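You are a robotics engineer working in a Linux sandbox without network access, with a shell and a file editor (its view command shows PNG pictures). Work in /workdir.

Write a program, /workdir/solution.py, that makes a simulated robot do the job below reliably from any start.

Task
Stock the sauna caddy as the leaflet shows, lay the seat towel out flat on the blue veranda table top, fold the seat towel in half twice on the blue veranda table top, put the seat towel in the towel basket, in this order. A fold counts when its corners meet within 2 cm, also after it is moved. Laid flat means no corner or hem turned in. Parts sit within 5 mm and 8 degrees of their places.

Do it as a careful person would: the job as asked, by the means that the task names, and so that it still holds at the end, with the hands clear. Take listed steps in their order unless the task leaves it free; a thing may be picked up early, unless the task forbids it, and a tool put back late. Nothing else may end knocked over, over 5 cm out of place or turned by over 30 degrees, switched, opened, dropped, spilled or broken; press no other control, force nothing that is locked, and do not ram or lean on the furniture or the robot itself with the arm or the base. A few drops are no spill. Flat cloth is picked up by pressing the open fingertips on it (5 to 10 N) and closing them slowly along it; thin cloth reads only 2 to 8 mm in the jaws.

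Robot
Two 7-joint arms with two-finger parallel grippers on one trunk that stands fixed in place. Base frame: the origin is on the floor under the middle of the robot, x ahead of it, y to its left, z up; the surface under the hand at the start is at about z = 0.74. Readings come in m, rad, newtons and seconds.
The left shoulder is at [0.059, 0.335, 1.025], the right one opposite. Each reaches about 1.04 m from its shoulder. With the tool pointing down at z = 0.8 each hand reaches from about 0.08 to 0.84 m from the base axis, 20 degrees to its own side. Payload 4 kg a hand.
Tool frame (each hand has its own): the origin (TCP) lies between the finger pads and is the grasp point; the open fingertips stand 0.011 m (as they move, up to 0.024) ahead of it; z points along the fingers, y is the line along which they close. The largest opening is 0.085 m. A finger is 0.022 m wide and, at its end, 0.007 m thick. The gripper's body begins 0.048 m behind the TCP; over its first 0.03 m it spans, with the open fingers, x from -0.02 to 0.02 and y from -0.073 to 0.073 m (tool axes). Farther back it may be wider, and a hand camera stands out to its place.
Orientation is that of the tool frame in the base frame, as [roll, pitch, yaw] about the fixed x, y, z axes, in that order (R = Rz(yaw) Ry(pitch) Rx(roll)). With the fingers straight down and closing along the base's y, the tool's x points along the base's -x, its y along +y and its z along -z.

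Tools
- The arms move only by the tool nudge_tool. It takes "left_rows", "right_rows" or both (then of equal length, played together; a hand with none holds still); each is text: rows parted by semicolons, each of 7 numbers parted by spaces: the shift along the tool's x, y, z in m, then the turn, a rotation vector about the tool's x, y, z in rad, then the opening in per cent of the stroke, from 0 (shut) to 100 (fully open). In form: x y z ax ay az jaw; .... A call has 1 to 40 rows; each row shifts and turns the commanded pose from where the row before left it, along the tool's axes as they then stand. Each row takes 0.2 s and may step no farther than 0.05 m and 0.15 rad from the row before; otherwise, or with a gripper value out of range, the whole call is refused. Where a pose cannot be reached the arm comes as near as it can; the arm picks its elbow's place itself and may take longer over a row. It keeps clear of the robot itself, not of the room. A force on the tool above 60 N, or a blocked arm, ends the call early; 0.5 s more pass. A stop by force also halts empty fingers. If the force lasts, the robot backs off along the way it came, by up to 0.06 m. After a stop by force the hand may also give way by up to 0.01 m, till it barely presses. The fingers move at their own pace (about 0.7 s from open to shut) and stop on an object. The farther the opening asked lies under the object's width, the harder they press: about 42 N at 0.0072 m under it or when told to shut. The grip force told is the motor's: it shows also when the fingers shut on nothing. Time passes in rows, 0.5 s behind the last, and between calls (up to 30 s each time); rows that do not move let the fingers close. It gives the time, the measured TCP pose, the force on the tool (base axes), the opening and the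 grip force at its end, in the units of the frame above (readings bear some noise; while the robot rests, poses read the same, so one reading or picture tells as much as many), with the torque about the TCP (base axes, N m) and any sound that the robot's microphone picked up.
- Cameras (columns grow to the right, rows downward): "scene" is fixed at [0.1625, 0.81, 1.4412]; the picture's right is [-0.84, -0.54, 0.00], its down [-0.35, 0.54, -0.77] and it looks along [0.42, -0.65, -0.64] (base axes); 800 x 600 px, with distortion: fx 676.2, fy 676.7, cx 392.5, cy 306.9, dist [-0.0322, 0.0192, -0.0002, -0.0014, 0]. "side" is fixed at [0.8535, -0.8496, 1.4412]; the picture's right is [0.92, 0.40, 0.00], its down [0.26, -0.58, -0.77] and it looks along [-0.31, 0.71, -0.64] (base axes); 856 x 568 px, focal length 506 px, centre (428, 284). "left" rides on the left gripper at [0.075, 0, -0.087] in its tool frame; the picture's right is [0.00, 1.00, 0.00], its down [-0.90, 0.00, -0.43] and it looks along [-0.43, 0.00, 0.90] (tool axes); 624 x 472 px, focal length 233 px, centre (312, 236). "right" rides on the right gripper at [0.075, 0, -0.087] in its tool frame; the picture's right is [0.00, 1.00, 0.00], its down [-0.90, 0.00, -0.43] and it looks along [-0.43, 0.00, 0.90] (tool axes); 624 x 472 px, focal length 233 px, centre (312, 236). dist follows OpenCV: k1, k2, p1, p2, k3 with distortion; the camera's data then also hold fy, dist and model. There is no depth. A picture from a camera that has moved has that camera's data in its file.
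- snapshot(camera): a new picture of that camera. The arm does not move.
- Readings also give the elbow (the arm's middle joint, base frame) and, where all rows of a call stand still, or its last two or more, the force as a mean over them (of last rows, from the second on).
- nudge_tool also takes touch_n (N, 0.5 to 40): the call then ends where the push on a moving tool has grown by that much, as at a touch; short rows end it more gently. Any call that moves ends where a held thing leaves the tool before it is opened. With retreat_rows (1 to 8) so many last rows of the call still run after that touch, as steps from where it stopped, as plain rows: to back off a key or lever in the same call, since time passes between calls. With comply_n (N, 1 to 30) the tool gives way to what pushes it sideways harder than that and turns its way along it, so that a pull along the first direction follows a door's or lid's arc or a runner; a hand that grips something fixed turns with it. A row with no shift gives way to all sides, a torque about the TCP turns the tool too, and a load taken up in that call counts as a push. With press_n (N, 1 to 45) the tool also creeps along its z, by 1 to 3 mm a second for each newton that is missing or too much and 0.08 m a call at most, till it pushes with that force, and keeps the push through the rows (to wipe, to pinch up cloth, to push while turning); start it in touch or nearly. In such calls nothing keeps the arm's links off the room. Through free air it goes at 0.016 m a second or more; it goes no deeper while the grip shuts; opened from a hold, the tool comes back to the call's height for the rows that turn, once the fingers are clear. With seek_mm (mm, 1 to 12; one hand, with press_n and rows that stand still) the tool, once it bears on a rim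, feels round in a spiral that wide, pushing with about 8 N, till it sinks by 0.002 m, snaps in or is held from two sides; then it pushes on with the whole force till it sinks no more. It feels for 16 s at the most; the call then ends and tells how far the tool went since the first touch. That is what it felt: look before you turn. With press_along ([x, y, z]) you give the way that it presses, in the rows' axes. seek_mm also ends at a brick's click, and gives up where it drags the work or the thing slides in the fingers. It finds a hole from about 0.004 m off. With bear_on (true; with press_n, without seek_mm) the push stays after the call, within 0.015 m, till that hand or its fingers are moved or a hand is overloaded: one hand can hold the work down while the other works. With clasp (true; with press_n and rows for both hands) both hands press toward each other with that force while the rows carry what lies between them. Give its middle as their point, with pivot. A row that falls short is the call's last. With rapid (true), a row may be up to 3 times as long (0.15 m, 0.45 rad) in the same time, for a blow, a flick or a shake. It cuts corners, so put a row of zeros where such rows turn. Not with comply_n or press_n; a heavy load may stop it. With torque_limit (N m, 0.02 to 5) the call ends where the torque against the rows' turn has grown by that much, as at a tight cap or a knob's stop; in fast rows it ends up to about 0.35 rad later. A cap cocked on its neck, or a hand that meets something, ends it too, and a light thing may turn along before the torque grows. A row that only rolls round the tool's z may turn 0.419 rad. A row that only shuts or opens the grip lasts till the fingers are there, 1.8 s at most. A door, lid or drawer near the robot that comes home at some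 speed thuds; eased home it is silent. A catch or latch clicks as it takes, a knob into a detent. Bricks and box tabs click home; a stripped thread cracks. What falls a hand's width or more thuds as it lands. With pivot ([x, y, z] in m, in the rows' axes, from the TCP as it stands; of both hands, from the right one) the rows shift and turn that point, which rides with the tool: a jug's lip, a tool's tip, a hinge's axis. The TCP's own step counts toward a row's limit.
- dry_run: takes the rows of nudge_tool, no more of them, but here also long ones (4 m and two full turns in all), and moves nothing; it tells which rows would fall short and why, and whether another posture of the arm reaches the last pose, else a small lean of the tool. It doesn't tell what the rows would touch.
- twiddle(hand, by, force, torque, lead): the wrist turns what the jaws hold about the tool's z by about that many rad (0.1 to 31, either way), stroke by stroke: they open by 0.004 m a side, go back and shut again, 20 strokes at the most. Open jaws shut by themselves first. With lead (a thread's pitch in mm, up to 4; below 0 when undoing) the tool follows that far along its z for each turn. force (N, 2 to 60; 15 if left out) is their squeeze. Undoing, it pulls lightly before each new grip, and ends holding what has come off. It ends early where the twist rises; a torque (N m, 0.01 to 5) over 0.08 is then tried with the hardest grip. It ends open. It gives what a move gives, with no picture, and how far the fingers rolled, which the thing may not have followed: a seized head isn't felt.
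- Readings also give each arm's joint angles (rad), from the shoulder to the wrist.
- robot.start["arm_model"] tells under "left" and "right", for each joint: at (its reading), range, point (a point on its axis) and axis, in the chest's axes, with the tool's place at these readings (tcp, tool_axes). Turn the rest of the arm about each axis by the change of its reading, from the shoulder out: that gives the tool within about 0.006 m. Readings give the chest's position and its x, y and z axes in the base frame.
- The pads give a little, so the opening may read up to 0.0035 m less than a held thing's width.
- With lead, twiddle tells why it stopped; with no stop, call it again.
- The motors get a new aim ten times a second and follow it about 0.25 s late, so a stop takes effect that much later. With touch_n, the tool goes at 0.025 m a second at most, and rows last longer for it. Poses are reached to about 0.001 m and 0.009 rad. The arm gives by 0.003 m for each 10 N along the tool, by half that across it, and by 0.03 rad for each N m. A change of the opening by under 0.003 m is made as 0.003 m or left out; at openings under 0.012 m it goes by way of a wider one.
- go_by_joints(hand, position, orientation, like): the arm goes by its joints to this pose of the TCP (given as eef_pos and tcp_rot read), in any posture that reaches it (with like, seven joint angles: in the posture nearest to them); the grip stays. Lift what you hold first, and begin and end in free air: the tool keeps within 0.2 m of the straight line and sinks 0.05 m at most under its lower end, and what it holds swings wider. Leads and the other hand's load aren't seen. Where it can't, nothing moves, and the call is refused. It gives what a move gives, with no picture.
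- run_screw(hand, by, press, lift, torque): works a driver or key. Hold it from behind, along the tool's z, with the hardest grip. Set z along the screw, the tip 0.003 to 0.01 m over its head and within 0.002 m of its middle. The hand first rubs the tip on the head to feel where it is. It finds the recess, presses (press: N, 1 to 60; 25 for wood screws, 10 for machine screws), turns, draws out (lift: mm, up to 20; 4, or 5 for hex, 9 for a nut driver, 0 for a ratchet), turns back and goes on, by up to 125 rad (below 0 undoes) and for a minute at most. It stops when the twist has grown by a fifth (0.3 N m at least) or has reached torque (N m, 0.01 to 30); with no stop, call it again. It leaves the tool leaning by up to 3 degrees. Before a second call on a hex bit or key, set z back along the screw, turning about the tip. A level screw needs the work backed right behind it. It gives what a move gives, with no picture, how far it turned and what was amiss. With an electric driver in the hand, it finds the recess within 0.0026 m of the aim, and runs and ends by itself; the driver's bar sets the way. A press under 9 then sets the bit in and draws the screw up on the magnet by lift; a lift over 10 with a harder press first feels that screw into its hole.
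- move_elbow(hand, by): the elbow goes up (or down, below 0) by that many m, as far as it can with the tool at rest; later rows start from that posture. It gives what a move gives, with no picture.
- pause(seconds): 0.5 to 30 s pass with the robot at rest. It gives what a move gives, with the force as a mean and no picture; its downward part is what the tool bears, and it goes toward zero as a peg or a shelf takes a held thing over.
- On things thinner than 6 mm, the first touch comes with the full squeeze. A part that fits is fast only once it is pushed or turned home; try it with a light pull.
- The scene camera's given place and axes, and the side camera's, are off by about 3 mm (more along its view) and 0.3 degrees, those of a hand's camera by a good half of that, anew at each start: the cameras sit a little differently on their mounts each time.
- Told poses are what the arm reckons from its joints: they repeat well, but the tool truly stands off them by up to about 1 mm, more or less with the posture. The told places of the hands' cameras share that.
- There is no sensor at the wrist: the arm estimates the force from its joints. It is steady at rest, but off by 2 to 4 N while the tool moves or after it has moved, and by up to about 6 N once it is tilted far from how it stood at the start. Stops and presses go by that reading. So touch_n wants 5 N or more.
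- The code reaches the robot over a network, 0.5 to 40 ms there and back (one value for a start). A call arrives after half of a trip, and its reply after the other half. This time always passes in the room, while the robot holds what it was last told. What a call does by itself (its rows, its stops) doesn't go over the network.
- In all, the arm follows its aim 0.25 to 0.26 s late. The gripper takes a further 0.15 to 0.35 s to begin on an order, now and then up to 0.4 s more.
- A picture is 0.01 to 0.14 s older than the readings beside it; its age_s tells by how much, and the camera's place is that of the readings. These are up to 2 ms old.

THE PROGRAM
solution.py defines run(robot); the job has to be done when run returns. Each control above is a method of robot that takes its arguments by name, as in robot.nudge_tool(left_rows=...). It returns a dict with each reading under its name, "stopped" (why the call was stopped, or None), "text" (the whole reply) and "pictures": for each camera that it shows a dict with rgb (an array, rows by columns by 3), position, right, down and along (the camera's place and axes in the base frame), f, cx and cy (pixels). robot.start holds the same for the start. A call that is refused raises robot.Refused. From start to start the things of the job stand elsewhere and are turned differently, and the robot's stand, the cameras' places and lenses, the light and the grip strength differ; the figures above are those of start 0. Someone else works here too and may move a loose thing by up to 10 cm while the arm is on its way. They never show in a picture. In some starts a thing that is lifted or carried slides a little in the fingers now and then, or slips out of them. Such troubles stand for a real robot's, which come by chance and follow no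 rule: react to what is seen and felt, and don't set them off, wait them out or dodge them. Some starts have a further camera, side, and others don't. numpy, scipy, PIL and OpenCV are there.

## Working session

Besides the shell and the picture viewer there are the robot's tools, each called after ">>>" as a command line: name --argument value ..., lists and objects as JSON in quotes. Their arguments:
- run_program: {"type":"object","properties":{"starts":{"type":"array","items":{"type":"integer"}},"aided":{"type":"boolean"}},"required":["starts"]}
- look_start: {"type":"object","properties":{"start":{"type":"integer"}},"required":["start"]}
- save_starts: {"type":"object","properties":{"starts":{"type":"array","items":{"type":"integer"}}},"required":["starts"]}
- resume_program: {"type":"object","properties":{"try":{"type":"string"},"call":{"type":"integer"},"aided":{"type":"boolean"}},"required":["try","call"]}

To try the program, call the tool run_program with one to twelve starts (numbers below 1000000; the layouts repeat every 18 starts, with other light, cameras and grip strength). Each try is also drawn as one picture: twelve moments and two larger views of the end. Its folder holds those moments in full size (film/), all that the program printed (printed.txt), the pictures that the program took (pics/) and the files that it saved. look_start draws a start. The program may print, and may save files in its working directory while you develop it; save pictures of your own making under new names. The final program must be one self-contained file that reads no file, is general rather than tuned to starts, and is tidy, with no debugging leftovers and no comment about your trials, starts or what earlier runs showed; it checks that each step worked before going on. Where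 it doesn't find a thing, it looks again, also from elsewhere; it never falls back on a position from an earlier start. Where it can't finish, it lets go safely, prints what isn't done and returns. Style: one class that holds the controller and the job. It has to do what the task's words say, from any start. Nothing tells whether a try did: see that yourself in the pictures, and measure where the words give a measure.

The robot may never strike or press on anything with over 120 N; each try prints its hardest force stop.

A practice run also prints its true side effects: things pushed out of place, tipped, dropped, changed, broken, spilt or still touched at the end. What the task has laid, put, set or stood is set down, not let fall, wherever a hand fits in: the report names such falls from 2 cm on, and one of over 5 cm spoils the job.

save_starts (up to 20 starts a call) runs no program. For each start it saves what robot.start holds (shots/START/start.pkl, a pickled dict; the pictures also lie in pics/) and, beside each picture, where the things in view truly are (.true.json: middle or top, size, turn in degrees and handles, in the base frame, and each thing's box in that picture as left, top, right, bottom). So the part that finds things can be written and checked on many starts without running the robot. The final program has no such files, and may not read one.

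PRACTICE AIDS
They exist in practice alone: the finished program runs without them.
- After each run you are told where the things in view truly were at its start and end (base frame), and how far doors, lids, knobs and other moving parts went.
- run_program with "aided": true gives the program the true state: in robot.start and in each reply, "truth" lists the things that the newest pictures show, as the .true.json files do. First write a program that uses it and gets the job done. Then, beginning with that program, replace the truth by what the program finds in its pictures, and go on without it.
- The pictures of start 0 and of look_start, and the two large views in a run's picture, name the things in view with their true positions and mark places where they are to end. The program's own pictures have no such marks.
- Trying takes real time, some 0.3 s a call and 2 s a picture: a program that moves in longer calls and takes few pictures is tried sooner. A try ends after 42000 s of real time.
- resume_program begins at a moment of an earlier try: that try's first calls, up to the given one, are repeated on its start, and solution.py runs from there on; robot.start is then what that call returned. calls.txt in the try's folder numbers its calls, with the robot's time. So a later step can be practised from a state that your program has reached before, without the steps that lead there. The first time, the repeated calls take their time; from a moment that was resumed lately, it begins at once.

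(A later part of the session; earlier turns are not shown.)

>>> run_program --starts '[36,37,38,39,40,42,43,46,47,48,51,52]' --aided true

```text
start 36: the program ran to its end; ended at 633 s after 352 calls; force stops 0; side effects: none; picture: runs/093_start36/film.png
truly, at the start (base frame, m): sauna caddy middle [0.623, 0.397, 0.751], turned -97.0 degrees; brown scent bottle middle [0.557, 0.236, 0.785], turned -179.0 degrees; green scent bottle middle [0.739, 0.134, 0.785], turned -42.0 degrees; grey scent bottle middle [0.589, 0.069, 0.785], turned 160.0 degrees; foot balm pot middle [0.453, 0.126, 0.766], turned 87.0 degrees; round yellow soap middle [0.47, -0.024, 0.758], turned 64.0 degrees; round bath brush middle [0.493, 0.202, 0.773], turned 22.0 degrees; berry cordial can middle [0.609, 0.159, 0.786], turned -103.0 degrees; berry cordial can middle [0.716, 0.054, 0.786], turned 119.0 degrees; seat towel middle [0.546, -0.115, 0.759], its own corners [[0.556, -0.01, 0.741], [0.611, -0.158, 0.741], [0.492, -0.23, 0.742], [0.447, -0.063, 0.756]], 27% lying open; blue veranda table top top [0.72, -0.05, 0.74], turned -90.0 degrees; towel basket top [0.595, -0.42, 0.745], turned -90.0 degrees; towel basket middle [0.595, -0.42, 0.76], turned -90.0 degrees
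truly, at the end (base frame, m): sauna caddy middle [0.623, 0.397, 0.751], turned -97.0 degrees; brown scent bottle middle [0.672, 0.427, 0.793], turned -141.0 degrees; green scent bottle middle [0.662, 0.357, 0.793], turned -4.0 degrees; grey scent bottle middle [0.594, 0.436, 0.793], turned 167.0 degrees; foot balm pot middle [0.586, 0.367, 0.774], turned 75.0 degrees; round yellow soap middle [0.517, 0.445, 0.766], turned 56.0 degrees; round bath brush middle [0.509, 0.376, 0.781], turned 28.0 degrees; berry cordial can middle [0.748, 0.418, 0.794], turned -102.0 degrees; berry cordial can middle [0.739, 0.347, 0.794], turned 104.0 degrees; seat towel middle [0.595, -0.435, 0.751], its own corners [[0.703, -0.501, 0.756], [0.703, -0.497, 0.749], [0.705, -0.5, 0.751], [0.708, -0.495, 0.75]], 26% lying open; blue veranda table top top [0.72, -0.05, 0.74], turned -90.0 degrees; towel basket top [0.595, -0.42, 0.745], turned -90.0 degrees; towel basket middle [0.595, -0.42, 0.76], turned -90.0 degrees
done True

start 37: the program did not end by itself; ended at 811 s after 449 calls; force stops 0; side effects: seat towel is still touched; picture: runs/093_start37/film.png
truly, at the start (base frame, m): sauna caddy middle [0.561, 0.389, 0.751], turned -28.0 degrees; brown scent bottle middle [0.429, -0.008, 0.785], turned 22.0 degrees; green scent bottle middle [0.731, 0.097, 0.785], turned 148.0 degrees; grey scent bottle middle [0.512, 0.038, 0.785], turned -38.0 degrees; foot balm pot middle [0.36, 0.183, 0.766], turned 151.0 degrees; round yellow soap middle [0.371, 0.062, 0.758], turned -112.0 degrees; round bath brush middle [0.584, 0.117, 0.773], turned 130.0 degrees; berry cordial can middle [0.466, 0.115, 0.786], turned -96.0 degrees; berry cordial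 can middle [0.605, 0.026, 0.786], turned -14.0 degrees; seat towel middle [0.497, -0.165, 0.759], its own corners [[0.506, -0.06, 0.741], [0.561, -0.208, 0.741], [0.442, -0.28, 0.742], [0.397, -0.113, 0.756]], 27% lying open; blue veranda table top top [0.67, -0.1, 0.74], turned -90.0 degrees; towel basket top [0.617, -0.441, 0.745], turned -89.0 degrees; towel basket middle [0.617, -0.441, 0.76], turned -89.0 degrees
truly, at the end (base frame, m): sauna caddy middle [0.561, 0.389, 0.751], turned -28.0 degrees; brown scent bottle middle [0.55, 0.443, 0.793], turned -84.0 degrees; green scent bottle middle [0.614, 0.41, 0.793], turned -176.0 degrees; grey scent bottle middle [0.513, 0.376, 0.793], turned -38.0 degrees; foot balm pot middle [0.576, 0.342, 0.774], turned 150.0 degrees; round yellow soap middle [0.476, 0.307, 0.766], turned -112.0 degrees; round bath brush middle [0.539, 0.275, 0.781], turned 130.0 degrees; berry cordial can middle [0.587, 0.512, 0.794], turned -96.0 degrees; berry cordial can middle [0.648, 0.479, 0.794], turned -14.0 degrees; seat towel middle [0.587, -0.069, 0.918], its own corners [[0.57, -0.017, 0.856], [0.615, -0.003, 0.831], [0.57, -0.1, 0.752], [0.535, -0.086, 0.773]], 12% lying open; blue veranda table top top [0.67, -0.1, 0.74], turned -90.0 degrees; towel basket top [0.617, -0.441, 0.745], turned -89.0 degrees; towel basket middle [0.617, -0.441, 0.76], turned -89.0 degrees

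start 38: the program ran to its end; ended at 566 s after 338 calls; force stops 0; side effects: none; picture: runs/093_start38/film.png
truly, at the start (base frame, m): sauna caddy middle [0.458, 0.451, 0.751], turned -72.0 degrees; brown scent bottle middle [0.56, 0.113, 0.785], turned 12.0 degrees; green scent bottle middle [0.623, 0.137, 0.785], turned -70.0 degrees; grey scent bottle middle [0.398, 0.045, 0.785], turned -65.0 degrees; foot balm pot middle [0.278, 0.171, 0.766], turned 80.0 degrees; round yellow soap middle [0.312, 0.008, 0.758], turned 90.0 degrees; round bath brush middle [0.351, 0.142, 0.773], turned 159.0 degrees; berry cordial can middle [0.452, 0.179, 0.786], turned 37.0 degrees; berry cordial can middle [0.546, 0.035, 0.786], turned 141.0 degrees; seat towel middle [0.396, -0.115, 0.759], its own corners [[0.406, -0.01, 0.741], [0.461, -0.158, 0.741], [0.342, -0.23, 0.742], [0.297, -0.063, 0.756]], 27% lying open; blue veranda table top top [0.57, -0.05, 0.74], turned -90.0 degrees; towel basket top [0.52, -0.409, 0.745], turned -95.0 degrees; sauna caddy leaflet middle [0.767, 0.287, 0.873], turned -89.0 degrees; towel basket middle [0.52, -0.409, 0.76], turned -95.0 degrees
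truly, at the end (base frame, m): sauna caddy middle [0.458, 0.451, 0.751], turned -72.0 degrees; brown scent bottle middle [0.489, 0.498, 0.793], turned 27.0 degrees; green scent bottle middle [0.509, 0.43, 0.793], turned -78.0 degrees; grey scent bottle middle [0.415, 0.473, 0.793], turned -66.0 degrees; foot balm pot middle [0.437, 0.408, 0.774], turned 20.0 degrees; round yellow soap middle [0.342, 0.451, 0.766], turned 89.0 degrees; round bath brush middle [0.364, 0.385, 0.781], turned 159.0 degrees; berry cordial can middle [0.561, 0.52, 0.794], turned 36.0 degrees; berry cordial can middle [0.583, 0.453, 0.794], turned 51.0 degrees; seat towel middle [0.515, -0.423, 0.75], its own corners [[0.546, -0.498, 0.753], [0.609, -0.488, 0.75], [0.617, -0.489, 0.755], [0.569, -0.502, 0.768]], 24% lying open; blue veranda table top top [0.57, -0.05, 0.74], turned -90.0 degrees; towel basket top [0.52, -0.409, 0.745], turned -95.0 degrees; towel basket middle [0.52, -0.409, 0.76], turned -95.0 degrees
done True

start 39: the program did not end by itself; ended at 836 s after 425 calls; force stops 0; side effects: seat towel is still touched; picture: runs/093_start39/film.png
truly, at the start (base frame, m): sauna caddy middle [0.473, 0.561, 0.751], turned 115.0 degrees; brown scent bottle middle [0.479, 0.303, 0.785], turned 155.0 degrees; green scent bottle middle [0.588, 0.142, 0.785], turned 103.0 degrees; grey scent bottle middle [0.608, 0.213, 0.785], turned -35.0 degrees; foot balm pot middle [0.351, 0.342, 0.766], turned 102.0 degrees; round yellow soap middle [0.411, 0.202, 0.758], turned -47.0 degrees; round bath brush middle [0.508, 0.208, 0.773], turned 154.0 degrees; berry cordial can middle [0.285, 0.179, 0.786], turned 116.0 degrees; berry cordial can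 middle [0.569, 0.308, 0.786], turned 21.0 degrees; seat towel middle [0.446, 0.035, 0.759], its own corners [[0.456, 0.14, 0.741], [0.511, -0.008, 0.741], [0.392, -0.08, 0.742], [0.347, 0.087, 0.756]], 27% lying open; blue veranda table top top [0.62, 0.1, 0.74], turned -90.0 degrees; towel basket top [0.465, -0.278, 0.745], turned -90.0 degrees; towel basket middle [0.465, -0.278, 0.76], turned -90.0 degrees; sauna caddy leaflet middle [0.825, 0.49, 0.873], turned -81.0 degrees
truly, at the end (base frame, m): sauna caddy middle [0.473, 0.561, 0.751], turned 115.0 degrees; brown scent bottle middle [0.449, 0.511, 0.793], turned 169.0 degrees; green scent bottle middle [0.419, 0.574, 0.793], turned 43.0 degrees; grey scent bottle middle [0.518, 0.543, 0.793], turned -28.0 degrees; foot balm pot middle [0.49, 0.607, 0.774], turned 103.0 degrees; round yellow soap middle [0.588, 0.575, 0.766], turned -47.0 degrees; round bath brush middle [0.559, 0.638, 0.781], turned 168.0 degrees; berry cordial can middle [0.349, 0.543, 0.794], turned 75.0 degrees; berry cordial can middle [0.379, 0.478, 0.794], turned 21.0 degrees; seat towel middle [0.592, 0.161, 0.748], its own corners [[0.484, 0.345, 0.741], [0.584, -0.043, 0.741], [0.61, -0.043, 0.744], [0.526, 0.347, 0.749]], 35% lying open; blue veranda table top top [0.62, 0.1, 0.74], turned -90.0 degrees; towel basket top [0.465, -0.278, 0.745], turned -90.0 degrees; sauna caddy leaflet middle [0.825, 0.49, 0.873], turned -81.0 degrees; towel basket middle [0.465, -0.278, 0.76], turned -90.0 degrees

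start 40: the program ran to its end; ended at 877 s after 479 calls; force stops 0; side effects: none; picture: runs/093_start40/film.png
truly, at the start (base frame, m): sauna caddy middle [0.493, 0.472, 0.751], turned 64.0 degrees; brown scent bottle middle [0.674, 0.212, 0.785], turned 88.0 degrees; green scent bottle middle [0.622, 0.14, 0.785], turned -108.0 degrees; grey scent bottle middle [0.534, 0.159, 0.785], turned 113.0 degrees; foot balm pot middle [0.396, 0.123, 0.766], turned 169.0 degrees; round yellow soap middle [0.348, 0.047, 0.758], turned -174.0 degrees; round bath brush middle [0.362, 0.207, 0.773], turned -112.0 degrees; berry cordial can middle [0.523, 0.257, 0.786], turned -95.0 degrees; berry cordial can middle [0.642, 0.049, 0.786], turned -125.0 degrees; seat towel middle [0.446, -0.065, 0.759], its own corners [[0.456, 0.04, 0.741], [0.511, -0.108, 0.741], [0.392, -0.181, 0.742], [0.347, -0.014, 0.756]], 27% lying open; blue veranda table top top [0.62, 0.0, 0.74], turned -90.0 degrees; towel basket top [0.488, -0.379, 0.745], turned -107.0 degrees; towel basket middle [0.488, -0.379, 0.76], turned -107.0 degrees
truly, at the end (base frame, m): sauna caddy middle [0.493, 0.472, 0.751], turned 64.0 degrees; brown scent bottle middle [0.439, 0.459, 0.793], turned 54.0 degrees; green scent bottle middle [0.469, 0.524, 0.793], turned -6.0 degrees; grey scent bottle middle [0.508, 0.424, 0.793], turned 113.0 degrees; foot balm pot middle [0.539, 0.488, 0.774], turned -145.0 degrees; round yellow soap middle [0.577, 0.391, 0.766], turned -175.0 degrees; round bath brush middle [0.608, 0.455, 0.781], turned -112.0 degrees; berry cordial can middle [0.371, 0.493, 0.794], turned -95.0 degrees; berry cordial can middle [0.4, 0.556, 0.794], turned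 167.0 degrees; seat towel middle [0.557, 0.035, 0.751], its own corners [[0.567, 0.174, 0.753], [0.519, 0.202, 0.741], [0.478, -0.102, 0.741], [0.571, -0.136, 0.759]], 34% lying open; blue veranda table top top [0.62, 0.0, 0.74], turned -90.0 degrees; towel basket top [0.488, -0.379, 0.745], turned -107.0 degrees; towel basket middle [0.488, -0.379, 0.76], turned -107.0 degrees
done False

start 42: the program did not end by itself; ended at 846 s after 455 calls; force stops 0; side effects: seat towel is still touched; picture: runs/093_start42/film.png
truly, at the start (base frame, m): sauna caddy middle [0.451, 0.451, 0.751], turned -91.0 degrees; brown scent bottle middle [0.365, 0.175, 0.785], turned -151.0 degrees; green scent bottle middle [0.666, 0.126, 0.785], turned 7.0 degrees; grey scent bottle middle [0.394, 0.267, 0.785], turned -158.0 degrees; foot balm pot middle [0.291, 0.272, 0.766], turned -63.0 degrees; round yellow soap middle [0.266, 0.157, 0.758], turned 153.0 degrees; round bath brush middle [0.615, 0.046, 0.773], turned -133.0 degrees; berry cordial can middle [0.445, 0.151, 0.786], turned 104.0 degrees; berry cordial can middle [0.474, 0.238, 0.786], turned 122.0 degrees; seat towel middle [0.396, -0.065, 0.759], its own corners [[0.406, 0.04, 0.741], [0.461, -0.108, 0.741], [0.342, -0.18, 0.742], [0.297, -0.013, 0.756]], 27% lying open; blue veranda table top top [0.57, 0.0, 0.74], turned -90.0 degrees; towel basket top [0.547, -0.383, 0.745], turned -81.0 degrees; sauna caddy leaflet middle [0.769, 0.409, 0.873], turned -90.0 degrees; towel basket middle [0.547, -0.383, 0.76], turned -81.0 degrees
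truly, at the end (base frame, m): sauna caddy middle [0.451, 0.451, 0.751], turned -91.0 degrees; brown scent bottle middle [0.497, 0.485, 0.793], turned -46.0 degrees; green scent bottle middle [0.493, 0.415, 0.793], turned -69.0 degrees; grey scent bottle middle [0.419, 0.486, 0.793], turned -159.0 degrees; foot balm pot middle [0.417, 0.416, 0.774], turned -62.0 degrees; round yellow soap middle [0.342, 0.489, 0.766], turned 153.0 degrees; round bath brush middle [0.34, 0.419, 0.781], turned -133.0 degrees; berry cordial can middle [0.571, 0.414, 0.794], turned 89.0 degrees; berry cordial can middle [0.574, 0.483, 0.794], turned 122.0 degrees; seat towel middle [0.478, -0.135, 1.078], its own corners [[0.462, -0.12, 1.275], [0.403, -0.158, 0.93], [0.491, -0.153, 0.83], [0.43, -0.139, 1.072]], 10% lying open; blue veranda table top top [0.57, 0.0, 0.74], turned -90.0 degrees; towel basket top [0.547, -0.383, 0.745], turned -81.0 degrees; towel basket middle [0.547, -0.383, 0.76], turned -81.0 degrees

start 43: the program ran to its end; ended at 486 s after 293 calls; force stops 0; side effects: none; picture: runs/093_start43/film.png
truly, at the start (base frame, m): sauna caddy middle [0.444, 0.397, 0.751], turned -91.0 degrees; brown scent bottle middle [0.439, 0.126, 0.785], turned -110.0 degrees; green scent bottle middle [0.537, 0.157, 0.785], turned -17.0 degrees; grey scent bottle middle [0.611, 0.188, 0.785], turned 34.0 degrees; foot balm pot middle [0.304, 0.22, 0.766], turned -143.0 degrees; round yellow soap middle [0.296, 0.132, 0.758], turned 31.0 degrees; round bath brush middle [0.51, 0.256, 0.773], turned 49.0 degrees; berry cordial can middle [0.314, 0.038, 0.786], turned -147.0 degrees; berry cordial can middle [0.544, 0.035, 0.786], turned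 49.0 degrees; seat towel middle [0.396, -0.065, 0.759], its own corners [[0.406, 0.04, 0.741], [0.461, -0.108, 0.741], [0.342, -0.181, 0.742], [0.297, -0.014, 0.756]], 27% lying open; blue veranda table top top [0.57, 0.0, 0.74], turned -90.0 degrees; towel basket top [0.509, -0.388, 0.745], turned -87.0 degrees; towel basket middle [0.509, -0.388, 0.76], turned -87.0 degrees; sauna caddy leaflet middle [0.78, 0.308, 0.873], turned -85.0 degrees
truly, at the end (base frame, m): sauna caddy middle [0.444, 0.397, 0.751], turned -91.0 degrees; brown scent bottle middle [0.486, 0.431, 0.793], turned -5.0 degrees; green scent bottle middle [0.486, 0.36, 0.793], turned -54.0 degrees; grey scent bottle middle [0.41, 0.432, 0.793], turned 34.0 degrees; foot balm pot middle [0.409, 0.362, 0.774], turned -143.0 degrees; round yellow soap middle [0.333, 0.434, 0.766], turned 32.0 degrees; round bath brush middle [0.332, 0.363, 0.781], turned 49.0 degrees; berry cordial can middle [0.565, 0.431, 0.794], turned -147.0 degrees; berry cordial can middle [0.563, 0.36, 0.794], turned -38.0 degrees; seat towel middle [0.495, -0.401, 0.752], its own corners [[0.62, -0.444, 0.758], [0.595, -0.443, 0.746], [0.607, -0.456, 0.746], [0.616, -0.445, 0.746]], 26% lying open; blue veranda table top top [0.57, 0.0, 0.74], turned -90.0 degrees; towel basket top [0.509, -0.388, 0.745], turned -87.0 degrees; towel basket middle [0.509, -0.388, 0.76], turned -87.0 degrees
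done True

start 46: the program ran to its end; ended at 649 s after 371 calls; force stops 0; side effects: none; picture: runs/093_start46/film.png
truly, at the start (base frame, m): sauna caddy middle [0.497, 0.561, 0.751], turned -101.0 degrees; brown scent bottle middle [0.639, 0.393, 0.785], turned -139.0 degrees; green scent bottle middle [0.591, 0.295, 0.785], turned -108.0 degrees; grey scent bottle middle [0.402, 0.164, 0.785], turned -139.0 degrees; foot balm pot middle [0.525, 0.304, 0.766], turned 79.0 degrees; round yellow soap middle [0.324, 0.155, 0.758], turned 179.0 degrees; round bath brush middle [0.399, 0.316, 0.773], turned -123.0 degrees; berry cordial can middle [0.545, 0.378, 0.786], turned -71.0 degrees; berry cordial can middle [0.608, 0.161, 0.786], turned -18.0 degrees; seat towel middle [0.465, 0.054, 0.761], its own corners [[0.468, 0.169, 0.741], [0.53, 0.02, 0.741], [0.432, -0.065, 0.741], [0.409, 0.116, 0.743]], 24% lying open; blue veranda table top top [0.62, 0.1, 0.74], turned -90.0 degrees; towel basket top [0.557, -0.292, 0.745], turned -90.0 degrees; sauna caddy leaflet middle [0.821, 0.381, 0.873], turned -93.0 degrees; towel basket middle [0.557, -0.292, 0.76], turned -90.0 degrees
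truly, at the end (base frame, m): sauna caddy middle [0.497, 0.561, 0.751], turned -101.0 degrees; brown scent bottle middle [0.547, 0.587, 0.793], turned -124.0 degrees; green scent bottle middle [0.534, 0.519, 0.793], turned -122.0 degrees; grey scent bottle middle [0.471, 0.603, 0.793], turned -140.0 degrees; foot balm pot middle [0.458, 0.534, 0.774], turned 79.0 degrees; round yellow soap middle [0.397, 0.617, 0.766], turned -88.0 degrees; round bath brush middle [0.382, 0.549, 0.781], turned -124.0 degrees; berry cordial can middle [0.608, 0.502, 0.794], turned -71.0 degrees; berry cordial can middle [0.621, 0.572, 0.794], turned -17.0 degrees; seat towel middle [0.541, -0.3, 0.753], its own corners [[0.676, -0.338, 0.749], [0.66, -0.363, 0.747], [0.658, -0.362, 0.746], [0.531, -0.279, 0.759]], 26% lying open; blue veranda table top top [0.62, 0.1, 0.74], turned -90.0 degrees; towel basket top [0.557, -0.292, 0.745], turned -90.0 degrees; towel basket middle [0.557, -0.292, 0.76], turned -90.0 degrees
done True

start 47: the program did not end by itself; ended at 623 s after 341 calls; force stops 0; side effects: seat towel is still touched; picture: runs/093_start47/film.png
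truly, at the start (base frame, m): sauna caddy middle [0.518, 0.431, 0.751], turned -89.0 degrees; brown scent bottle middle [0.473, 0.252, 0.785], turned -10.0 degrees; green scent bottle middle [0.456, 0.054, 0.785], turned 76.0 degrees; grey scent bottle middle [0.583, 0.138, 0.785], turned 20.0 degrees; foot balm pot middle [0.299, 0.191, 0.766], turned 135.0 degrees; round yellow soap middle [0.364, 0.019, 0.758], turned -65.0 degrees; round bath brush middle [0.482, 0.181, 0.773], turned -59.0 degrees; berry cordial can middle [0.591, 0.212, 0.786], turned 46.0 degrees; berry cordial can middle [0.641, -0.006, 0.786], turned 26.0 degrees; seat towel middle [0.446, -0.115, 0.759], its own corners [[0.456, -0.01, 0.741], [0.511, -0.158, 0.741], [0.392, -0.23, 0.742], [0.347, -0.063, 0.756]], 27% lying open; blue veranda table top top [0.62, -0.05, 0.74], turned -90.0 degrees; towel basket top [0.538, -0.43, 0.745], turned -114.0 degrees; towel basket middle [0.538, -0.43, 0.76], turned -114.0 degrees; sauna caddy leaflet middle [0.83, 0.223, 0.873], turned -95.0 degrees
truly, at the end (base frame, m): sauna caddy middle [0.518, 0.431, 0.751], turned -89.0 degrees; brown scent bottle middle [0.56, 0.467, 0.793], turned -92.0 degrees; green scent bottle middle [0.563, 0.398, 0.793], turned 136.0 degrees; grey scent bottle middle [0.483, 0.466, 0.793], turned 19.0 degrees; foot balm pot middle [0.484, 0.395, 0.774], turned 135.0 degrees; round yellow soap middle [0.405, 0.464, 0.766], turned -66.0 degrees; round bath brush middle [0.407, 0.394, 0.781], turned -59.0 degrees; berry cordial can middle [0.639, 0.4, 0.794], turned 39.0 degrees; berry cordial can middle [0.637, 0.47, 0.794], turned 26.0 degrees; seat towel middle [0.492, 0.289, 1.018], its own corners [[0.657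, 0.266, 0.815], [0.602, 0.262, 1.193], [0.345, 0.262, 1.196], [0.369, 0.267, 0.813]], 9% lying open; towel basket top [0.538, -0.43, 0.745], turned -114.0 degrees

start 48: the program did not end by itself; ended at 744 s after 400 calls; force stops 0; side effects: seat towel is still touched; picture: runs/093_start48/film.png
truly, at the start (base frame, m): sauna caddy middle [0.467, 0.405, 0.751], turned -106.0 degrees; brown scent bottle middle [0.365, 0.054, 0.785], turned -21.0 degrees; green scent bottle middle [0.593, 0.131, 0.785], turned -97.0 degrees; grey scent bottle middle [0.605, 0.192, 0.785], turned -51.0 degrees; foot balm pot middle [0.309, 0.153, 0.766], turned 176.0 degrees; round yellow soap middle [0.596, 0.03, 0.758], turned 32.0 degrees; round bath brush middle [0.281, 0.073, 0.773], turned -104.0 degrees; berry cordial can middle [0.476, 0.241, 0.786], turned 92.0 degrees; berry cordial can middle [0.479, 0.103, 0.786], turned 64.0 degrees; seat towel middle [0.396, -0.065, 0.759], its own corners [[0.406, 0.04, 0.741], [0.461, -0.108, 0.741], [0.342, -0.18, 0.742], [0.297, -0.013, 0.756]], 27% lying open; blue veranda table top top [0.57, 0.0, 0.74], turned -90.0 degrees; towel basket top [0.498, -0.392, 0.745], turned -77.0 degrees; sauna caddy leaflet middle [0.773, 0.359, 0.873], turned -89.0 degrees; towel basket middle [0.498, -0.392, 0.76], turned -77.0 degrees
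truly, at the end (base frame, m): sauna caddy middle [0.467, 0.405, 0.751], turned -106.0 degrees; brown scent bottle middle [0.517, 0.426, 0.793], turned -54.0 degrees; green scent bottle middle [0.498, 0.361, 0.793], turned -33.0 degrees; grey scent bottle middle [0.444, 0.448, 0.793], turned -51.0 degrees; foot balm pot middle [0.424, 0.379, 0.774], turned -172.0 degrees; round yellow soap middle [0.37, 0.468, 0.766], turned 36.0 degrees; round bath brush middle [0.35, 0.402, 0.781], turned -104.0 degrees; berry cordial can middle [0.573, 0.34, 0.794], turned -5.0 degrees; berry cordial can middle [0.592, 0.407, 0.794], turned 60.0 degrees; seat towel middle [0.47, -0.183, 0.794], its own corners [[0.471, -0.211, 0.749], [0.547, -0.078, 0.745], [0.5, -0.079, 0.752], [0.377, -0.196, 0.798]], 18% lying open; blue veranda table top top [0.57, 0.0, 0.74], turned -90.0 degrees; towel basket top [0.498, -0.392, 0.745], turned -77.0 degrees; towel basket middle [0.498, -0.392, 0.76], turned -77.0 degrees

start 51: the program ran to its end; ended at 728 s after 408 calls; force stops 0; side effects: none; picture: runs/093_start51/film.png
truly, at the start (base frame, m): sauna caddy middle [0.574, 0.432, 0.751], turned 130.0 degrees; brown scent bottle middle [0.452, 0.006, 0.785], turned 74.0 degrees; green scent bottle middle [0.684, -0.064, 0.785], turned 176.0 degrees; grey scent bottle middle [0.457, 0.066, 0.785], turned 70.0 degrees; foot balm pot middle [0.464, 0.151, 0.766], turned 89.0 degrees; round yellow soap middle [0.558, 0.054, 0.758], turned -31.0 degrees; round bath brush middle [0.597, 0.217, 0.773], turned -114.0 degrees; berry cordial can middle [0.685, 0.188, 0.786], turned -30.0 degrees; berry cordial can middle [0.657, 0.086, 0.786], turned -31.0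 degrees; seat towel middle [0.546, -0.115, 0.759], its own corners [[0.556, -0.01, 0.741], [0.611, -0.158, 0.741], [0.492, -0.23, 0.742], [0.447, -0.063, 0.756]], 27% lying open; blue veranda table top top [0.72, -0.05, 0.74], turned -90.0 degrees; towel basket top [0.59, -0.4, 0.745], turned -96.0 degrees; towel basket middle [0.59, -0.4, 0.76], turned -96.0 degrees; sauna caddy leaflet middle [0.884, 0.228, 0.873], turned -94.0 degrees
truly, at the end (base frame, m): sauna caddy middle [0.574, 0.432, 0.751], turned 130.0 degrees; brown scent bottle middle [0.563, 0.378, 0.793], turned 81.0 degrees; green scent bottle middle [0.518, 0.429, 0.793], turned 100.0 degrees; grey scent bottle middle [0.622, 0.428, 0.793], turned 128.0 degrees; foot balm pot middle [0.576, 0.48, 0.774], turned 89.0 degrees; round yellow soap middle [0.681, 0.477, 0.766], turned -32.0 degrees; round bath brush middle [0.636, 0.532, 0.781], turned -114.0 degrees; berry cordial can middle [0.46, 0.38, 0.794], turned -83.0 degrees; berry cordial can middle [0.506, 0.327, 0.794], turned -31.0 degrees; seat towel middle [0.613, -0.428, 0.751], its own corners [[0.712, -0.486, 0.746], [0.69, -0.511, 0.752], [0.667, -0.503, 0.746], [0.683, -0.511, 0.792]], 25% lying open; blue veranda table top top [0.72, -0.05, 0.74], turned -90.0 degrees; towel basket top [0.59, -0.4, 0.745], turned -96.0 degrees; towel basket middle [0.59, -0.4, 0.76], turned -96.0 degrees
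done True

start 52: the program ran to its end; ended at 601 s after 352 calls; force stops 0; side effects: none; picture: runs/093_start52/film.png
truly, at the start (base frame, m): sauna caddy middle [0.445, 0.461, 0.751], turned 91.0 degrees; brown scent bottle middle [0.456, 0.207, 0.785], turned 43.0 degrees; green scent bottle middle [0.512, 0.143, 0.785], turned -25.0 degrees; grey scent bottle middle [0.45, 0.066, 0.785], turned 73.0 degrees; foot balm pot middle [0.329, 0.277, 0.766], turned -108.0 degrees; round yellow soap middle [0.31, 0.101, 0.758], turned -97.0 degrees; round bath brush middle [0.378, 0.154, 0.773], turned 1.0 degrees; berry cordial can middle [0.502, 0.325, 0.786], turned 176.0 degrees; berry cordial can middle [0.656, -0.008, 0.786], turned 9.0 degrees; seat towel middle [0.396, -0.115, 0.759], its own corners [[0.406, -0.01, 0.741], [0.461, -0.158, 0.741], [0.342, -0.231, 0.742], [0.297, -0.064, 0.756]], 27% lying open; blue veranda table top top [0.57, -0.05, 0.74], turned -90.0 degrees; towel basket top [0.458, -0.416, 0.745], turned -84.0 degrees; sauna caddy leaflet middle [0.762, 0.264, 0.873], turned -91.0 degrees; towel basket middle [0.458, -0.416, 0.76], turned -84.0 degrees
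truly, at the end (base frame, m): sauna caddy middle [0.445, 0.461, 0.751], turned 91.0 degrees; brown scent bottle middle [0.404, 0.425, 0.793], turned 95.0 degrees; green scent bottle middle [0.404, 0.496, 0.793], turned 50.0 degrees; grey scent bottle middle [0.48, 0.427, 0.793], turned 73.0 degrees; foot balm pot middle [0.48, 0.498, 0.774], turned -107.0 degrees; round yellow soap middle [0.557, 0.428, 0.766], turned -97.0 degrees; round bath brush middle [0.557, 0.498, 0.781], turned 2.0 degrees; berry cordial can middle [0.325, 0.495, 0.794], turned 178.0 degrees; berry cordial can middle [0.327, 0.424, 0.794], turned 8.0 degrees; seat towel middle [0.468, -0.429, 0.75], its own corners [[0.502, -0.484, 0.765], [0.569, -0.477, 0.749], [0.557, -0.476, 0.746], [0.496, -0.484, 0.759]], 24% lying open; blue veranda table top top [0.57, -0.05, 0.74], turned -90.0 degrees; towel basket top [0.458, -0.416, 0.745], turned -84.0 degrees; towel basket middle [0.458, -0.416, 0.76], turned -84.0 degrees
done True
```

```bash
cd /workdir/dev; python3 story.py '093*'
```

```text
093_start36 r3138 0.07 v42:0.27 heap R k 0.35 v46:0.26 heap k 0.34 R k 0.38 v52:0.46 side v55:0.8 near v58:0.99(8) FIRST v61:0.51 <[4. 8.]> SECOND s7.1 c8.4 c8.0 c7.6 e7.6 v69:0.26 <8> STOW s5.2 e5.2 SLIP <9>
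093_start37 r3677 0.07 v42:0.27 heap R k 0.42 v46:0.32 heap k 0.42 v50:0.43 # side v53:0.82 near v56:0.97(13) flip v59:0.95(92) near v62:0.99(8) SMOOTH v68:0.99(8) FIRST v71:0.51 <[ 6. 11.]> SECOND s6.1 e2.4 v73:0.49 peel v76:0.99(11) SMOOTH v82:0.98(11) FIRST v85:0.49 <[4. 7.]> SECOND s6.5 e6.1 R R R R R v90:0.25 heap k v93:0.18 heap
093_start38 r2429 0.07 v42:0.27 heap k 0.41 v46:0.47 side v49:0.97(20) SMOOTH v55:0.97(21) flip v64:0.99(11) SMOOTH SLIP v70:0.99(6) FIRST v73:0.5 <[ 5. 15.]> SECOND s4.6 e4.2 v78:0.25 <82> STOW s6.8 e4.6 SLIP R R <71>
093_start39 r3707 0.06 v42:0.27 heap k 0.41 v46:0.33 heap k 0.50 v50:0.57 side v53:0.56 side v56:0.89 far v59:0.96(25) side R v60:0.96(25) flip v63:0.9 near v66:0.99(13) FIRST v69:0.47 peel v72:0.49 far v75:0.46 far v78:0.49 heap R k 0.41 v82:0.41 far
093_start40 r3517 0.06 setback v50:0.27 heap k 0.37 v54:0.34 near v57:0.77 far v60:0.94(79) side v63:0.96(15) SMOOTH SLIP v69:0.98(8) FIRST v72:0.5 <[7. 9.]> SECOND R v73:0.5 <[7. 9.]> SECOND R v74:0.5 <[7. 9.]> SECOND R v75:0.5 <[7. 9.]> SECOND R v76:0.5 peel v79:0.56 far v82:0.58 side R v83:0.58 heap R k R R v88:0.2 heap R k R 0.47 R v92:0.48 side R
093_start42 r3692 0.07 v42:0.27 heap k 0.42 v46:0.47 # side v49:0.81 near v52:0.99(8) FIRST v55:0.5 <[ 6. 23.]> SECOND s8.1 c4.8 e3.6 v58:0.49 peel v61:0.99(9) FIRST v64:0.48 peel v67:0.63 far v70:0.98(7) FIRST v73:0.5 heap R k R k R R R k 0.37 v81:0.49 # side R v82:0.49 # side R v83:0.49 # side R v84:0.49 heap SLIP
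093_start43 r1949 0.07 v42:0.27 heap k 0.43 v46:0.5 # side v49:0.98(17) SMOOTH v54:0.98(17) FIRST v57:0.51 <[ 7. 14.]> SECOND s7.9 c7.6 c8.4 c7.6 e7.2 v65:0.26 <19> STOW s5.3 e4.8 <27>
093_start46 r2685 0.06 setback v48:0.24 heap k 0.42 v52:0.36 near v55:0.41 flip v58:0.69 side v61:0.99(12) FIRST v64:0.5 <[ 7. 12.]> SECOND s2.3 e2.3 v66:0.49 <[7. 8.]> SECOND s7.9 c6.9 e2.6 v69:0.5 <[7. 7.]> SECOND s9.6 c5.6 e2.6 v75:0.26 <126> STOW s5.6 e5.3 <156>
093_start47 r3664 0.06 v42:0.27 heap k 0.25 k 0.42 v48:0.42 heap k 0.32 k SLIP v54:0.23 heap k SLIP 0.36 k 0.36 k 0.35 v64:0.66 near v67:0.86 side
093_start48 r3702 0.06 v42:0.27 heap k 0.42 v47:0.51 side v50:0.7 near v53:0.88 far v56:0.99(8) FIRST v59:0.5 <[7. 7.]> SECOND s8.2 c3.1 e3.1 v62:0.49 <[2. 8.]> SECOND s8.6 c3.1 e3.1 v65:0.49 <[ 8. 14.]> SECOND s6.6 e2.7 v70:0.25 <140> STOW s5.9 e3.9 v73:0.25 heap e3.1 k v76:0.17 heap k 0.28 k 0.29 k
093_start51 r3059 0.07 SLIP setback v48:0.27 heap R k 0.36 k 0.45 v54:0.54 # side v57:0.65 near v60:0.97(41) SMOOTH v67:0.97(25) flip SLIP v70:0.99(3) FIRST v73:0.51 <[9. 9.]> SECOND s6.7 e4.0 v78:0.24 <41> R STOW s6.4 e4.0 v81:0.24 <48> R STOW s5.1 e3.2 v84:0.24 <45> R STOW s6.4 e5.6 <59>
093_start52 r2895 0.06 v42:0.27 heap k 0.30 k 0.42 v50:0.52 # side v53:0.96(24) SMOOTH SLIP v59:0.97(11) FIRST v62:0.5 <[11. 13.]> SECOND s3.2 e2.9 v64:0.49 <[11. 30.]> SECOND s4.8 e3.2 v66:0.49 <[11. 11.]> SECOND s8.1 c3.2 e3.2 v72:0.24 <86> STOW s8.1 c6.4 e6.0 SLIP R R <74>
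```

```bash
cd /workdir/dev; python3 story.py '084*' | grep -o "^084_start[0-9]*\|SECOND.*" | cut -c1-260; for s in 36 43 38 51 46 48; do echo == $s; sed -n '/STEP first/,$p' ../runs/093_start$s/log.txt | grep -v "sheet\|AT \|touch\|level" | cut -c1-190 | sed -n '1,26p'; done
```

```text
084_start18
084_start19
SECOND s12.3 v80:0.5 <[10. 19.]> SECOND s11.2 v82:0.51 <[10. 17.]> SECOND s11.2 v84:0.51 <[10. 16.]> SECOND s11.2 v86:0.51 <[10. 15.]> SECOND s10.9 v88:0.51 <[10. 14.]> SECOND s11.2 v90:0.51 <[10. 12.]> SECOND s10.9 v92:0.51 <[10. 12.]> SECOND s11.2 v94:0.51 <
084_start21
084_start23
SECOND s3.1 e2.7 v79:0.5 <[10. 42.]> SECOND s5.4 e2.7 v81:0.5 <[10. 41.]> SECOND s3.1 e3.1 v86:0.24 <62> STOW s6.5 e6.1 <56>
084_start25
084_start26
084_start27
084_start30
SECOND s7.3 e6.7 v86:0.26 <21> STOW s3.6 e3.6 v89:0.26 <25> STOW s3.9 e3.9 v92:0.25 <55> STOW s3.9 e3.6 v95:0.26 <41> STOW s4.8 e4.5 <281>
084_start31
SECOND s10.4 v120:0.5 <[ 6. 24.]> SECOND s6.5 e6.0 R R R v125:0.27 <19> STOW s6.0 e5.7 <13>
084_start32
084_start33
SECOND s12.5 v120:0.5 <[ 7. 12.]> SECOND s9.9 v122:0.5 <[ 6. 13.]> SECOND s10.3
084_start35
SECOND s8.5 e4.9 v83:0.25 <15> STOW s6.5 e5.9 <23>
== 36
[264 v58 t464 r2051] STEP first
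[271 v58 t482 r2097] shut [(0.0024, [-1.7, -0.9, 8.6]), (0.0028, [-0.7, -1.8, 4.0])]
[272 v58 t485 r2113] eased [0.0024, 0.0028]
[275 v60 t488 r2147] hung True [0.0024, 0.0028]
[276 v60 t488 r2149] C hung [[348, 219, 47], [348, -214, 51], [346, -216, 48], [347, 212, 45]] 0.952
[278 v60 t490 r2166] C sunk [[333, 219, -68], [336, -215, -64], [335, -217, -67], [332, 212, -70]] 0.838
[280 v60 t494 r2201] C down [[464, 221, 0], [457, -214, 8], [455, -214, 11], [459, 215, 1]] 0.769
[286 v61 t503 r2230] T round open 0.51 top 0.753 [[0.47, 0.221, 0.741], [0.463, -0.213, 0.749], [0.461, -0.213, 0.752], [0.465, 0.215, 0.741]]
[287 v61 t503 r2231] C half [[470, 221, 0], [463, -213, 8], [461, -213, 11], [465, 215, 0]] 0.753
[287 v61 t503 r2231] == half [4. 8.]
[287 v61 t503 r2231] STEP second
[291 v61 t515 r2281] shut [(0.0071, [-0.6, 5.5, 7.4])]
[293 v62 t523 r2354] chewed [(0.0084, [-1.1, -2.6, 7.1])]
[295 v63 t531 r2438] chewed [(0.008, [-2.6, -0.9, 7.7])]
[297 v64 t539 r2524] chewed [(0.0076, [-1.4, -1.6, 8.6])]
[298 v64 t542 r2550] eased [0.0076]
[300 v65 t542 r2552] C pinched [[484, 206, 6], [462, -212, 9], [460, -212, 11], [475, 202, 12]] 0.771
[303 v65 t548 r2626] C down [[486, -138, 5], [462, -211, 9], [460, -212, 12], [470, -143, 16]] 0.771
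[309 v67 t552 r2646] C left [[470, -211, 9], [461, -212, 7], [460, -212, 9], [463, -217, 10]] 0.76
[309 v67 t552 r2646] iron ['left'] [0]
[318 v69 t573 r2735] T round open 0.26 top 0.759 [[0.469, -0.206, 0.749], [0.462, -0.208, 0.746], [0.461, -0.207, 0.748], [0.464, -0.212, 0.749]]
[319 v69 t573 r2736] C quarter [[469, -206, 8], [462, -208, 5], [461, -207, 7], [464, -212, 8]] 0.759
[319 v69 t573 r2736] == quarter 8
[322 v70 t578 r2743] STEP stow
[326 v70 t592 r2815] shut [(0.0052, [-1.2, -3.4, 12.1])]
[327 v70 t595 r2852] eased [0.0052]
== 43
[205 v54 t332 r991] STEP first
[212 v54 t349 r1050] shut [(0.0024, [1.3, -0.7, 7.6]), (0.0029, [-1.2, 0.3, 9.1])]
[213 v54 t351 r1073] eased [0.0024, 0.0029]
[216 v56 t355 r1108] hung True [0.0024, 0.0029]
[217 v56 t355 r1109] C hung [[223, 235, 52], [218, -193, 47], [212, -197, 44], [201, 227, 47]] 0.953
[219 v56 t358 r1134] C sunk [[216, 238, -63], [200, -192, -68], [195, -197, -70], [195, 229, -67]] 0.84
[221 v56 t361 r1175] C down [[343, 241, 0], [331, -194, 1], [327, -200, 3], [334, 232, 2]] 0.769
[227 v57 t371 r1202] T round open 0.51 top 0.755 [[0.343, 0.241, 0.741], [0.331, -0.194, 0.742], [0.327, -0.2, 0.744], [0.334, 0.231, 0.744]]
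[228 v57 t371 r1203] C half [[343, 241, 0], [331, -194, 1], [327, -200, 3], [334, 231, 3]] 0.755
[228 v57 t371 r1203] == half [ 7. 14.]
[228 v57 t371 r1203] STEP second
[232 v57 t382 r1255] shut [(0.0079, [2.8, 1.1, 13.7])]
[234 v58 t386 r1297] chewed [(0.0076, [2.4, -3.4, 12.3])]
[236 v59 t390 r1339] chewed [(0.0084, [0.9, -2.4, 14.0])]
[238 v60 t393 r1379] chewed [(0.0076, [1.0, -2.3, 13.6])]
[239 v60 t396 r1402] eased [0.0072]
[241 v61 t396 r1403] C pinched [[354, 225, 7], [328, -190, 1], [324, -196, 3], [342, 223, 15]] 0.772
[244 v61 t402 r1460] C down [[365, -117, 4], [328, -190, 1], [325, -195, 3], [343, -124, 12]] 0.779
[250 v63 t406 r1487] C left [[344, -196, 14], [328, -190, 0], [324, -195, 2], [333, -200, 12]] 0.76
[250 v63 t406 r1487] iron ['left'] [0]
[259 v65 t424 r1566] T round open 0.26 top 0.758 [[0.342, -0.197, 0.751], [0.33, -0.189, 0.741], [0.325, -0.195, 0.742], [0.334, -0.201, 0.75]]
[260 v65 t424 r1567] C quarter [[342, -197, 10], [330, -189, 0], [325, -195, 1], [334, -201, 9]] 0.758
[260 v65 t424 r1567] == quarter 19
[263 v66 t430 r1573] STEP stow
[267 v66 t445 r1647] shut [(0.0053, [-2.2, -3.2, 17.3])]
[268 v66 t447 r1685] eased [0.0048]
== 38
[256 v70 t429 r1601] STEP first
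[263 v70 t445 r1654] shut [(0.0023, [1.5, -1.0, 7.9]), (0.0023, [-1.8, -1.0, 10.4])]
[264 v70 t447 r1679] eased [0.0023, 0.0023]
[267 v72 t451 r1715] hung True [0.0023, 0.0023]
[268 v72 t451 r1716] C hung [[219, 227, 48], [223, -203, 51], [208, -205, 50], [196, 219, 51]] 0.954
[270 v72 t454 r1737] C sunk [[213, 228, -68], [215, -202, -67], [197, -204, -66], [189, 222, -63]] 0.839
[272 v72 t457 r1766] C down [[320, 233, 0], [319, -203, 0], [316, -204, 3], [321, 223, 11]] 0.769
[278 v73 t467 r1787] T round open 0.5 top 0.752 [[0.316, 0.232, 0.741], [0.322, -0.205, 0.741], [0.319, -0.205, 0.745], [0.318, 0.222, 0.752]]
[279 v73 t467 r1788] C half [[316, 232, 0], [322, -205, 0], [319, -205, 4], [318, 222, 11]] 0.752
[279 v73 t467 r1788] == half [ 5. 15.]
[279 v73 t467 r1788] STEP second
[283 v73 t477 r1819] shut [(0.0046, [1.1, 3.9, 11.6])]
[284 v73 t480 r1842] eased [0.0042]
[286 v74 t480 r1844] C pinched [[341, 211, 17], [319, -200, 0], [316, -201, 4], [344, 213, 36]] 0.778
[289 v74 t486 r1906] C down [[359, -120, 12], [317, -200, 0], [314, -201, 3], [356, -112, 24]] 0.781
[295 v76 t490 r1933] C left [[337, -122, 5], [317, -200, 0], [314, -201, 4], [313, -144, 31]] 0.772
[295 v76 t490 r1933] iron ['left'] [0]
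[304 v78 t510 r2016] T round open 0.25 top 0.767 [[0.333, -0.118, 0.749], [0.315, -0.197, 0.741], [0.312, -0.198, 0.745], [0.313, -0.148, 0.767]]
[305 v78 t510 r2017] C quarter [[333, -118, 8], [315, -197, 0], [312, -198, 4], [313, -148, 26]] 0.767
[305 v78 t510 r2017] == quarter 82
[308 v79 t515 r2023] STEP stow
[312 v79 t529 r2090] shut [(0.0068, [-3.9, -4.1, 22.8])]
[313 v79 t532 r2139] eased [0.0046]
[315 v80 t532 r2141] C pinched [[332, -117, 18], [346, -156, 11], [339, -152, 20], [335, -133, 31]] 0.775
[315 v80 t532 r2141] tow -42 -45 [[0.348, -0.154], [0.319, -0.27], [0.346, -0.358], [0.43, -0.42], [0.57, -0.455]]
[317 v80 t536 r2187] C third [[288, -271, 83], [323, -303, 94], [316, -301, 102], [307, -283, 113]] 0.858
== 51
[298 v70 t516 r1988] STEP first
[305 v70 t533 r2037] shut [(0.0024, [-1.1, 2.4, 9.0]), (0.0051, [-1.6, 0.4, 6.8])]
[306 v70 t535 r2060] eased [0.0024, 0.0024]
[309 v72 t539 r2088] hung True [0.0024, 0.0024]
[310 v72 t539 r2089] C hung [[341, 215, 43], [359, -210, 49], [369, -221, 52], [360, 209, 52]] 0.953
[312 v72 t541 r2100] C sunk [[316, 214, -71], [341, -212, -68], [353, -223, -65], [348, 208, -64]] 0.838
[314 v72 t544 r2134] C down [[431, 214, 2], [433, -216, 1], [438, -225, 0], [439, 211, 0]] 0.768
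[320 v73 t556 r2164] T round open 0.51 top 0.754 [[0.437, 0.214, 0.743], [0.436, -0.217, 0.742], [0.441, -0.225, 0.741], [0.445, 0.211, 0.741]]
[321 v73 t556 r2166] C half [[437, 214, 2], [436, -217, 1], [441, -225, 0], [445, 211, 0]] 0.754
[321 v73 t556 r2166] == half [9. 9.]
[321 v73 t556 r2166] STEP second
[325 v73 t568 r2213] shut [(0.0067, [-1.2, 2.8, 11.6])]
[326 v73 t571 r2247] eased [0.004]
[328 v74 t571 r2249] C pinched [[468, 205, 26], [435, -206, 1], [440, -215, 0], [471, 199, 21]] 0.775
[331 v74 t577 r2316] C down [[448, -182, 18], [433, -208, 0], [440, -215, 0], [453, -169, 17]] 0.778
[337 v76 t581 r2336] C left [[452, -207, 16], [433, -208, 0], [440, -215, 0], [454, -191, 32]] 0.782
[337 v76 t581 r2336] iron ['left'] [0]
[346 v78 t602 r2429] T round open 0.24 top 0.773 [[0.458, -0.226, 0.743], [0.432, -0.208, 0.741], [0.44, -0.215, 0.741], [0.446, -0.194, 0.766]]
[347 v78 t602 r2430] C quarter [[458, -226, 2], [432, -208, 0], [440, -215, 0], [446, -194, 25]] 0.773
[347 v78 t602 r2430] == quarter 41
  [348] !! left hand out of reach, approached as far as the arm can: row 5 (row 5: the arm would meet the other arm; short by 0.012 m and 0.0 rad)
[350 v79 t607 r2436] STEP stow
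[354 v79 t621 r2495] shut [(0.0064, [0.4, -2.0, 13.5])]
[355 v79 t624 r2532] eased [0.004]
[360 v81 t635 r2561] T round open 0.24 top 0.777 [[0.461, -0.236, 0.746], [0.443, -0.191, 0.746], [0.436, -0.205, 0.742], [0.449, -0.205, 0.777]]
[361 v81 t635 r2562] C quarter [[461, -236, 5], [443, -191, 5], [436, -205, 1], [449, -205, 36]] 0.777
== 46
[261 v61 t458 r1617] STEP first
[268 v61 t476 r1673] shut [(0.0023, [0.9, -1.2, 7.0]), (0.005, [0.9, 2.0, 8.4])]
[269 v61 t478 r1696] eased [0.0023, 0.0023]
[272 v63 t482 r1733] hung True [0.0023, 0.0023]
[273 v63 t482 r1734] C hung [[230, 328, 50], [224, -100, 44], [267, -98, 52], [250, 321, 65]] 0.955
[275 v63 t485 r1754] C sunk [[224, 329, -68], [212, -99, -70], [258, -98, -65], [247, 320, -54]] 0.838
[277 v63 t488 r1789] C down [[362, 331, 1], [355, -100, 7], [358, -105, 4], [373, 329, 0]] 0.769
[283 v64 t498 r1816] T round open 0.5 top 0.756 [[0.364, 0.331, 0.742], [0.361, -0.1, 0.748], [0.364, -0.105, 0.744], [0.376, 0.33, 0.741]]
[284 v64 t498 r1817] C half [[364, 331, 1], [361, -100, 7], [364, -105, 3], [376, 330, 0]] 0.756
[284 v64 t498 r1817] == half [ 7. 12.]
[284 v64 t498 r1817] STEP second
[288 v64 t509 r1853] shut [(0.0023, [0.7, 1.1, 12.7])]
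[289 v64 t511 r1879] eased [0.0023]
[295 v66 t518 r1901] T round open 0.49 top 0.753 [[0.365, 0.33, 0.741], [0.36, -0.095, 0.748], [0.363, -0.1, 0.744], [0.373, 0.329, 0.741]]
[296 v66 t518 r1902] C half [[365, 330, 0], [360, -95, 7], [363, -100, 3], [373, 329, 0]] 0.753
[296 v66 t518 r1902] == half [7. 8.]
[296 v66 t518 r1902] STEP second
[300 v66 t528 r1942] shut [(0.0079, [1.5, 3.6, 11.6])]
[302 v67 t536 r2015] chewed [(0.0069, [-0.6, -2.0, 11.2])]
[303 v67 t539 r2044] eased [0.0026]
[309 v69 t546 r2068] T round open 0.5 top 0.754 [[0.363, 0.33, 0.741], [0.36, -0.092, 0.748], [0.363, -0.097, 0.744], [0.37, 0.329, 0.741]]
[310 v69 t546 r2069] C half [[363, 330, 0], [360, -92, 7], [363, -97, 3], [370, 329, 0]] 0.754
[310 v69 t546 r2069] == half [7. 7.]
[310 v69 t546 r2069] STEP second
[314 v69 t557 r2103] shut [(0.0096, [2.0, 3.6, 11.4])]
[316 v70 t560 r2146] chewed [(0.0056, [0.2, 0.1, 11.1])]
== 48
[247 v56 t433 r1605] STEP first
[254 v56 t450 r1658] shut [(0.0027, [0.4, 0.3, 9.3]), (0.0027, [0.7, -0.6, 7.1])]
[255 v56 t453 r1683] eased [0.0027, 0.0027]
[258 v58 t456 r1719] hung True [0.0027, 0.0027]
[259 v58 t456 r1721] C hung [[208, 228, 47], [217, -199, 48], [220, -209, 45], [225, 218, 49]] 0.953
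[261 v58 t458 r1740] C sunk [[200, 228, -67], [205, -202, -68], [209, -211, -71], [215, 216, -67]] 0.839
[263 v58 t462 r1777] C down [[308, 229, 3], [309, -202, 2], [307, -210, 0], [313, 226, 0]] 0.767
[269 v59 t472 r1803] T round open 0.5 top 0.753 [[0.318, 0.231, 0.744], [0.314, -0.201, 0.743], [0.313, -0.208, 0.741], [0.323, 0.227, 0.741]]
[270 v59 t472 r1804] C half [[318, 231, 3], [314, -201, 2], [313, -208, 0], [323, 227, 0]] 0.753
[270 v59 t472 r1804] == half [7. 7.]
[270 v59 t472 r1804] STEP second
[274 v59 t483 r1842] shut [(0.0082, [0.3, 2.8, 12.5])]
[276 v60 t487 r1881] chewed [(0.0031, [-2.2, -0.7, 11.8])]
[277 v60 t489 r1910] eased [0.0031]
[283 v62 t497 r1930] T round open 0.49 top 0.762 [[0.322, 0.23, 0.745], [0.312, -0.193, 0.743], [0.31, -0.201, 0.741], [0.322, 0.228, 0.744]]
[284 v62 t497 r1931] C half [[322, 230, 4], [312, -193, 2], [310, -201, 0], [322, 228, 3]] 0.762
[284 v62 t497 r1931] == half [2. 8.]
[284 v62 t497 r1931] STEP second
[288 v62 t507 r1976] shut [(0.0086, [-0.4, 3.9, 11.8])]
[290 v63 t511 r2009] chewed [(0.0031, [-0.9, 0.3, 13.0])]
[291 v63 t514 r2037] eased [0.0031]
[297 v65 t521 r2061] T round open 0.49 top 0.772 [[0.332, 0.23, 0.753], [0.312, -0.189, 0.743], [0.31, -0.197, 0.741], [0.326, 0.228, 0.741]]
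[298 v65 t521 r2062] C half [[332, 230, 12], [312, -189, 2], [310, -197, 0], [326, 228, 0]] 0.772
[298 v65 t521 r2062] == half [ 8. 14.]
[298 v65 t521 r2062] STEP second
[302 v65 t533 r2099] shut [(0.0066, [1.3, 2.2, 12.5])]
```

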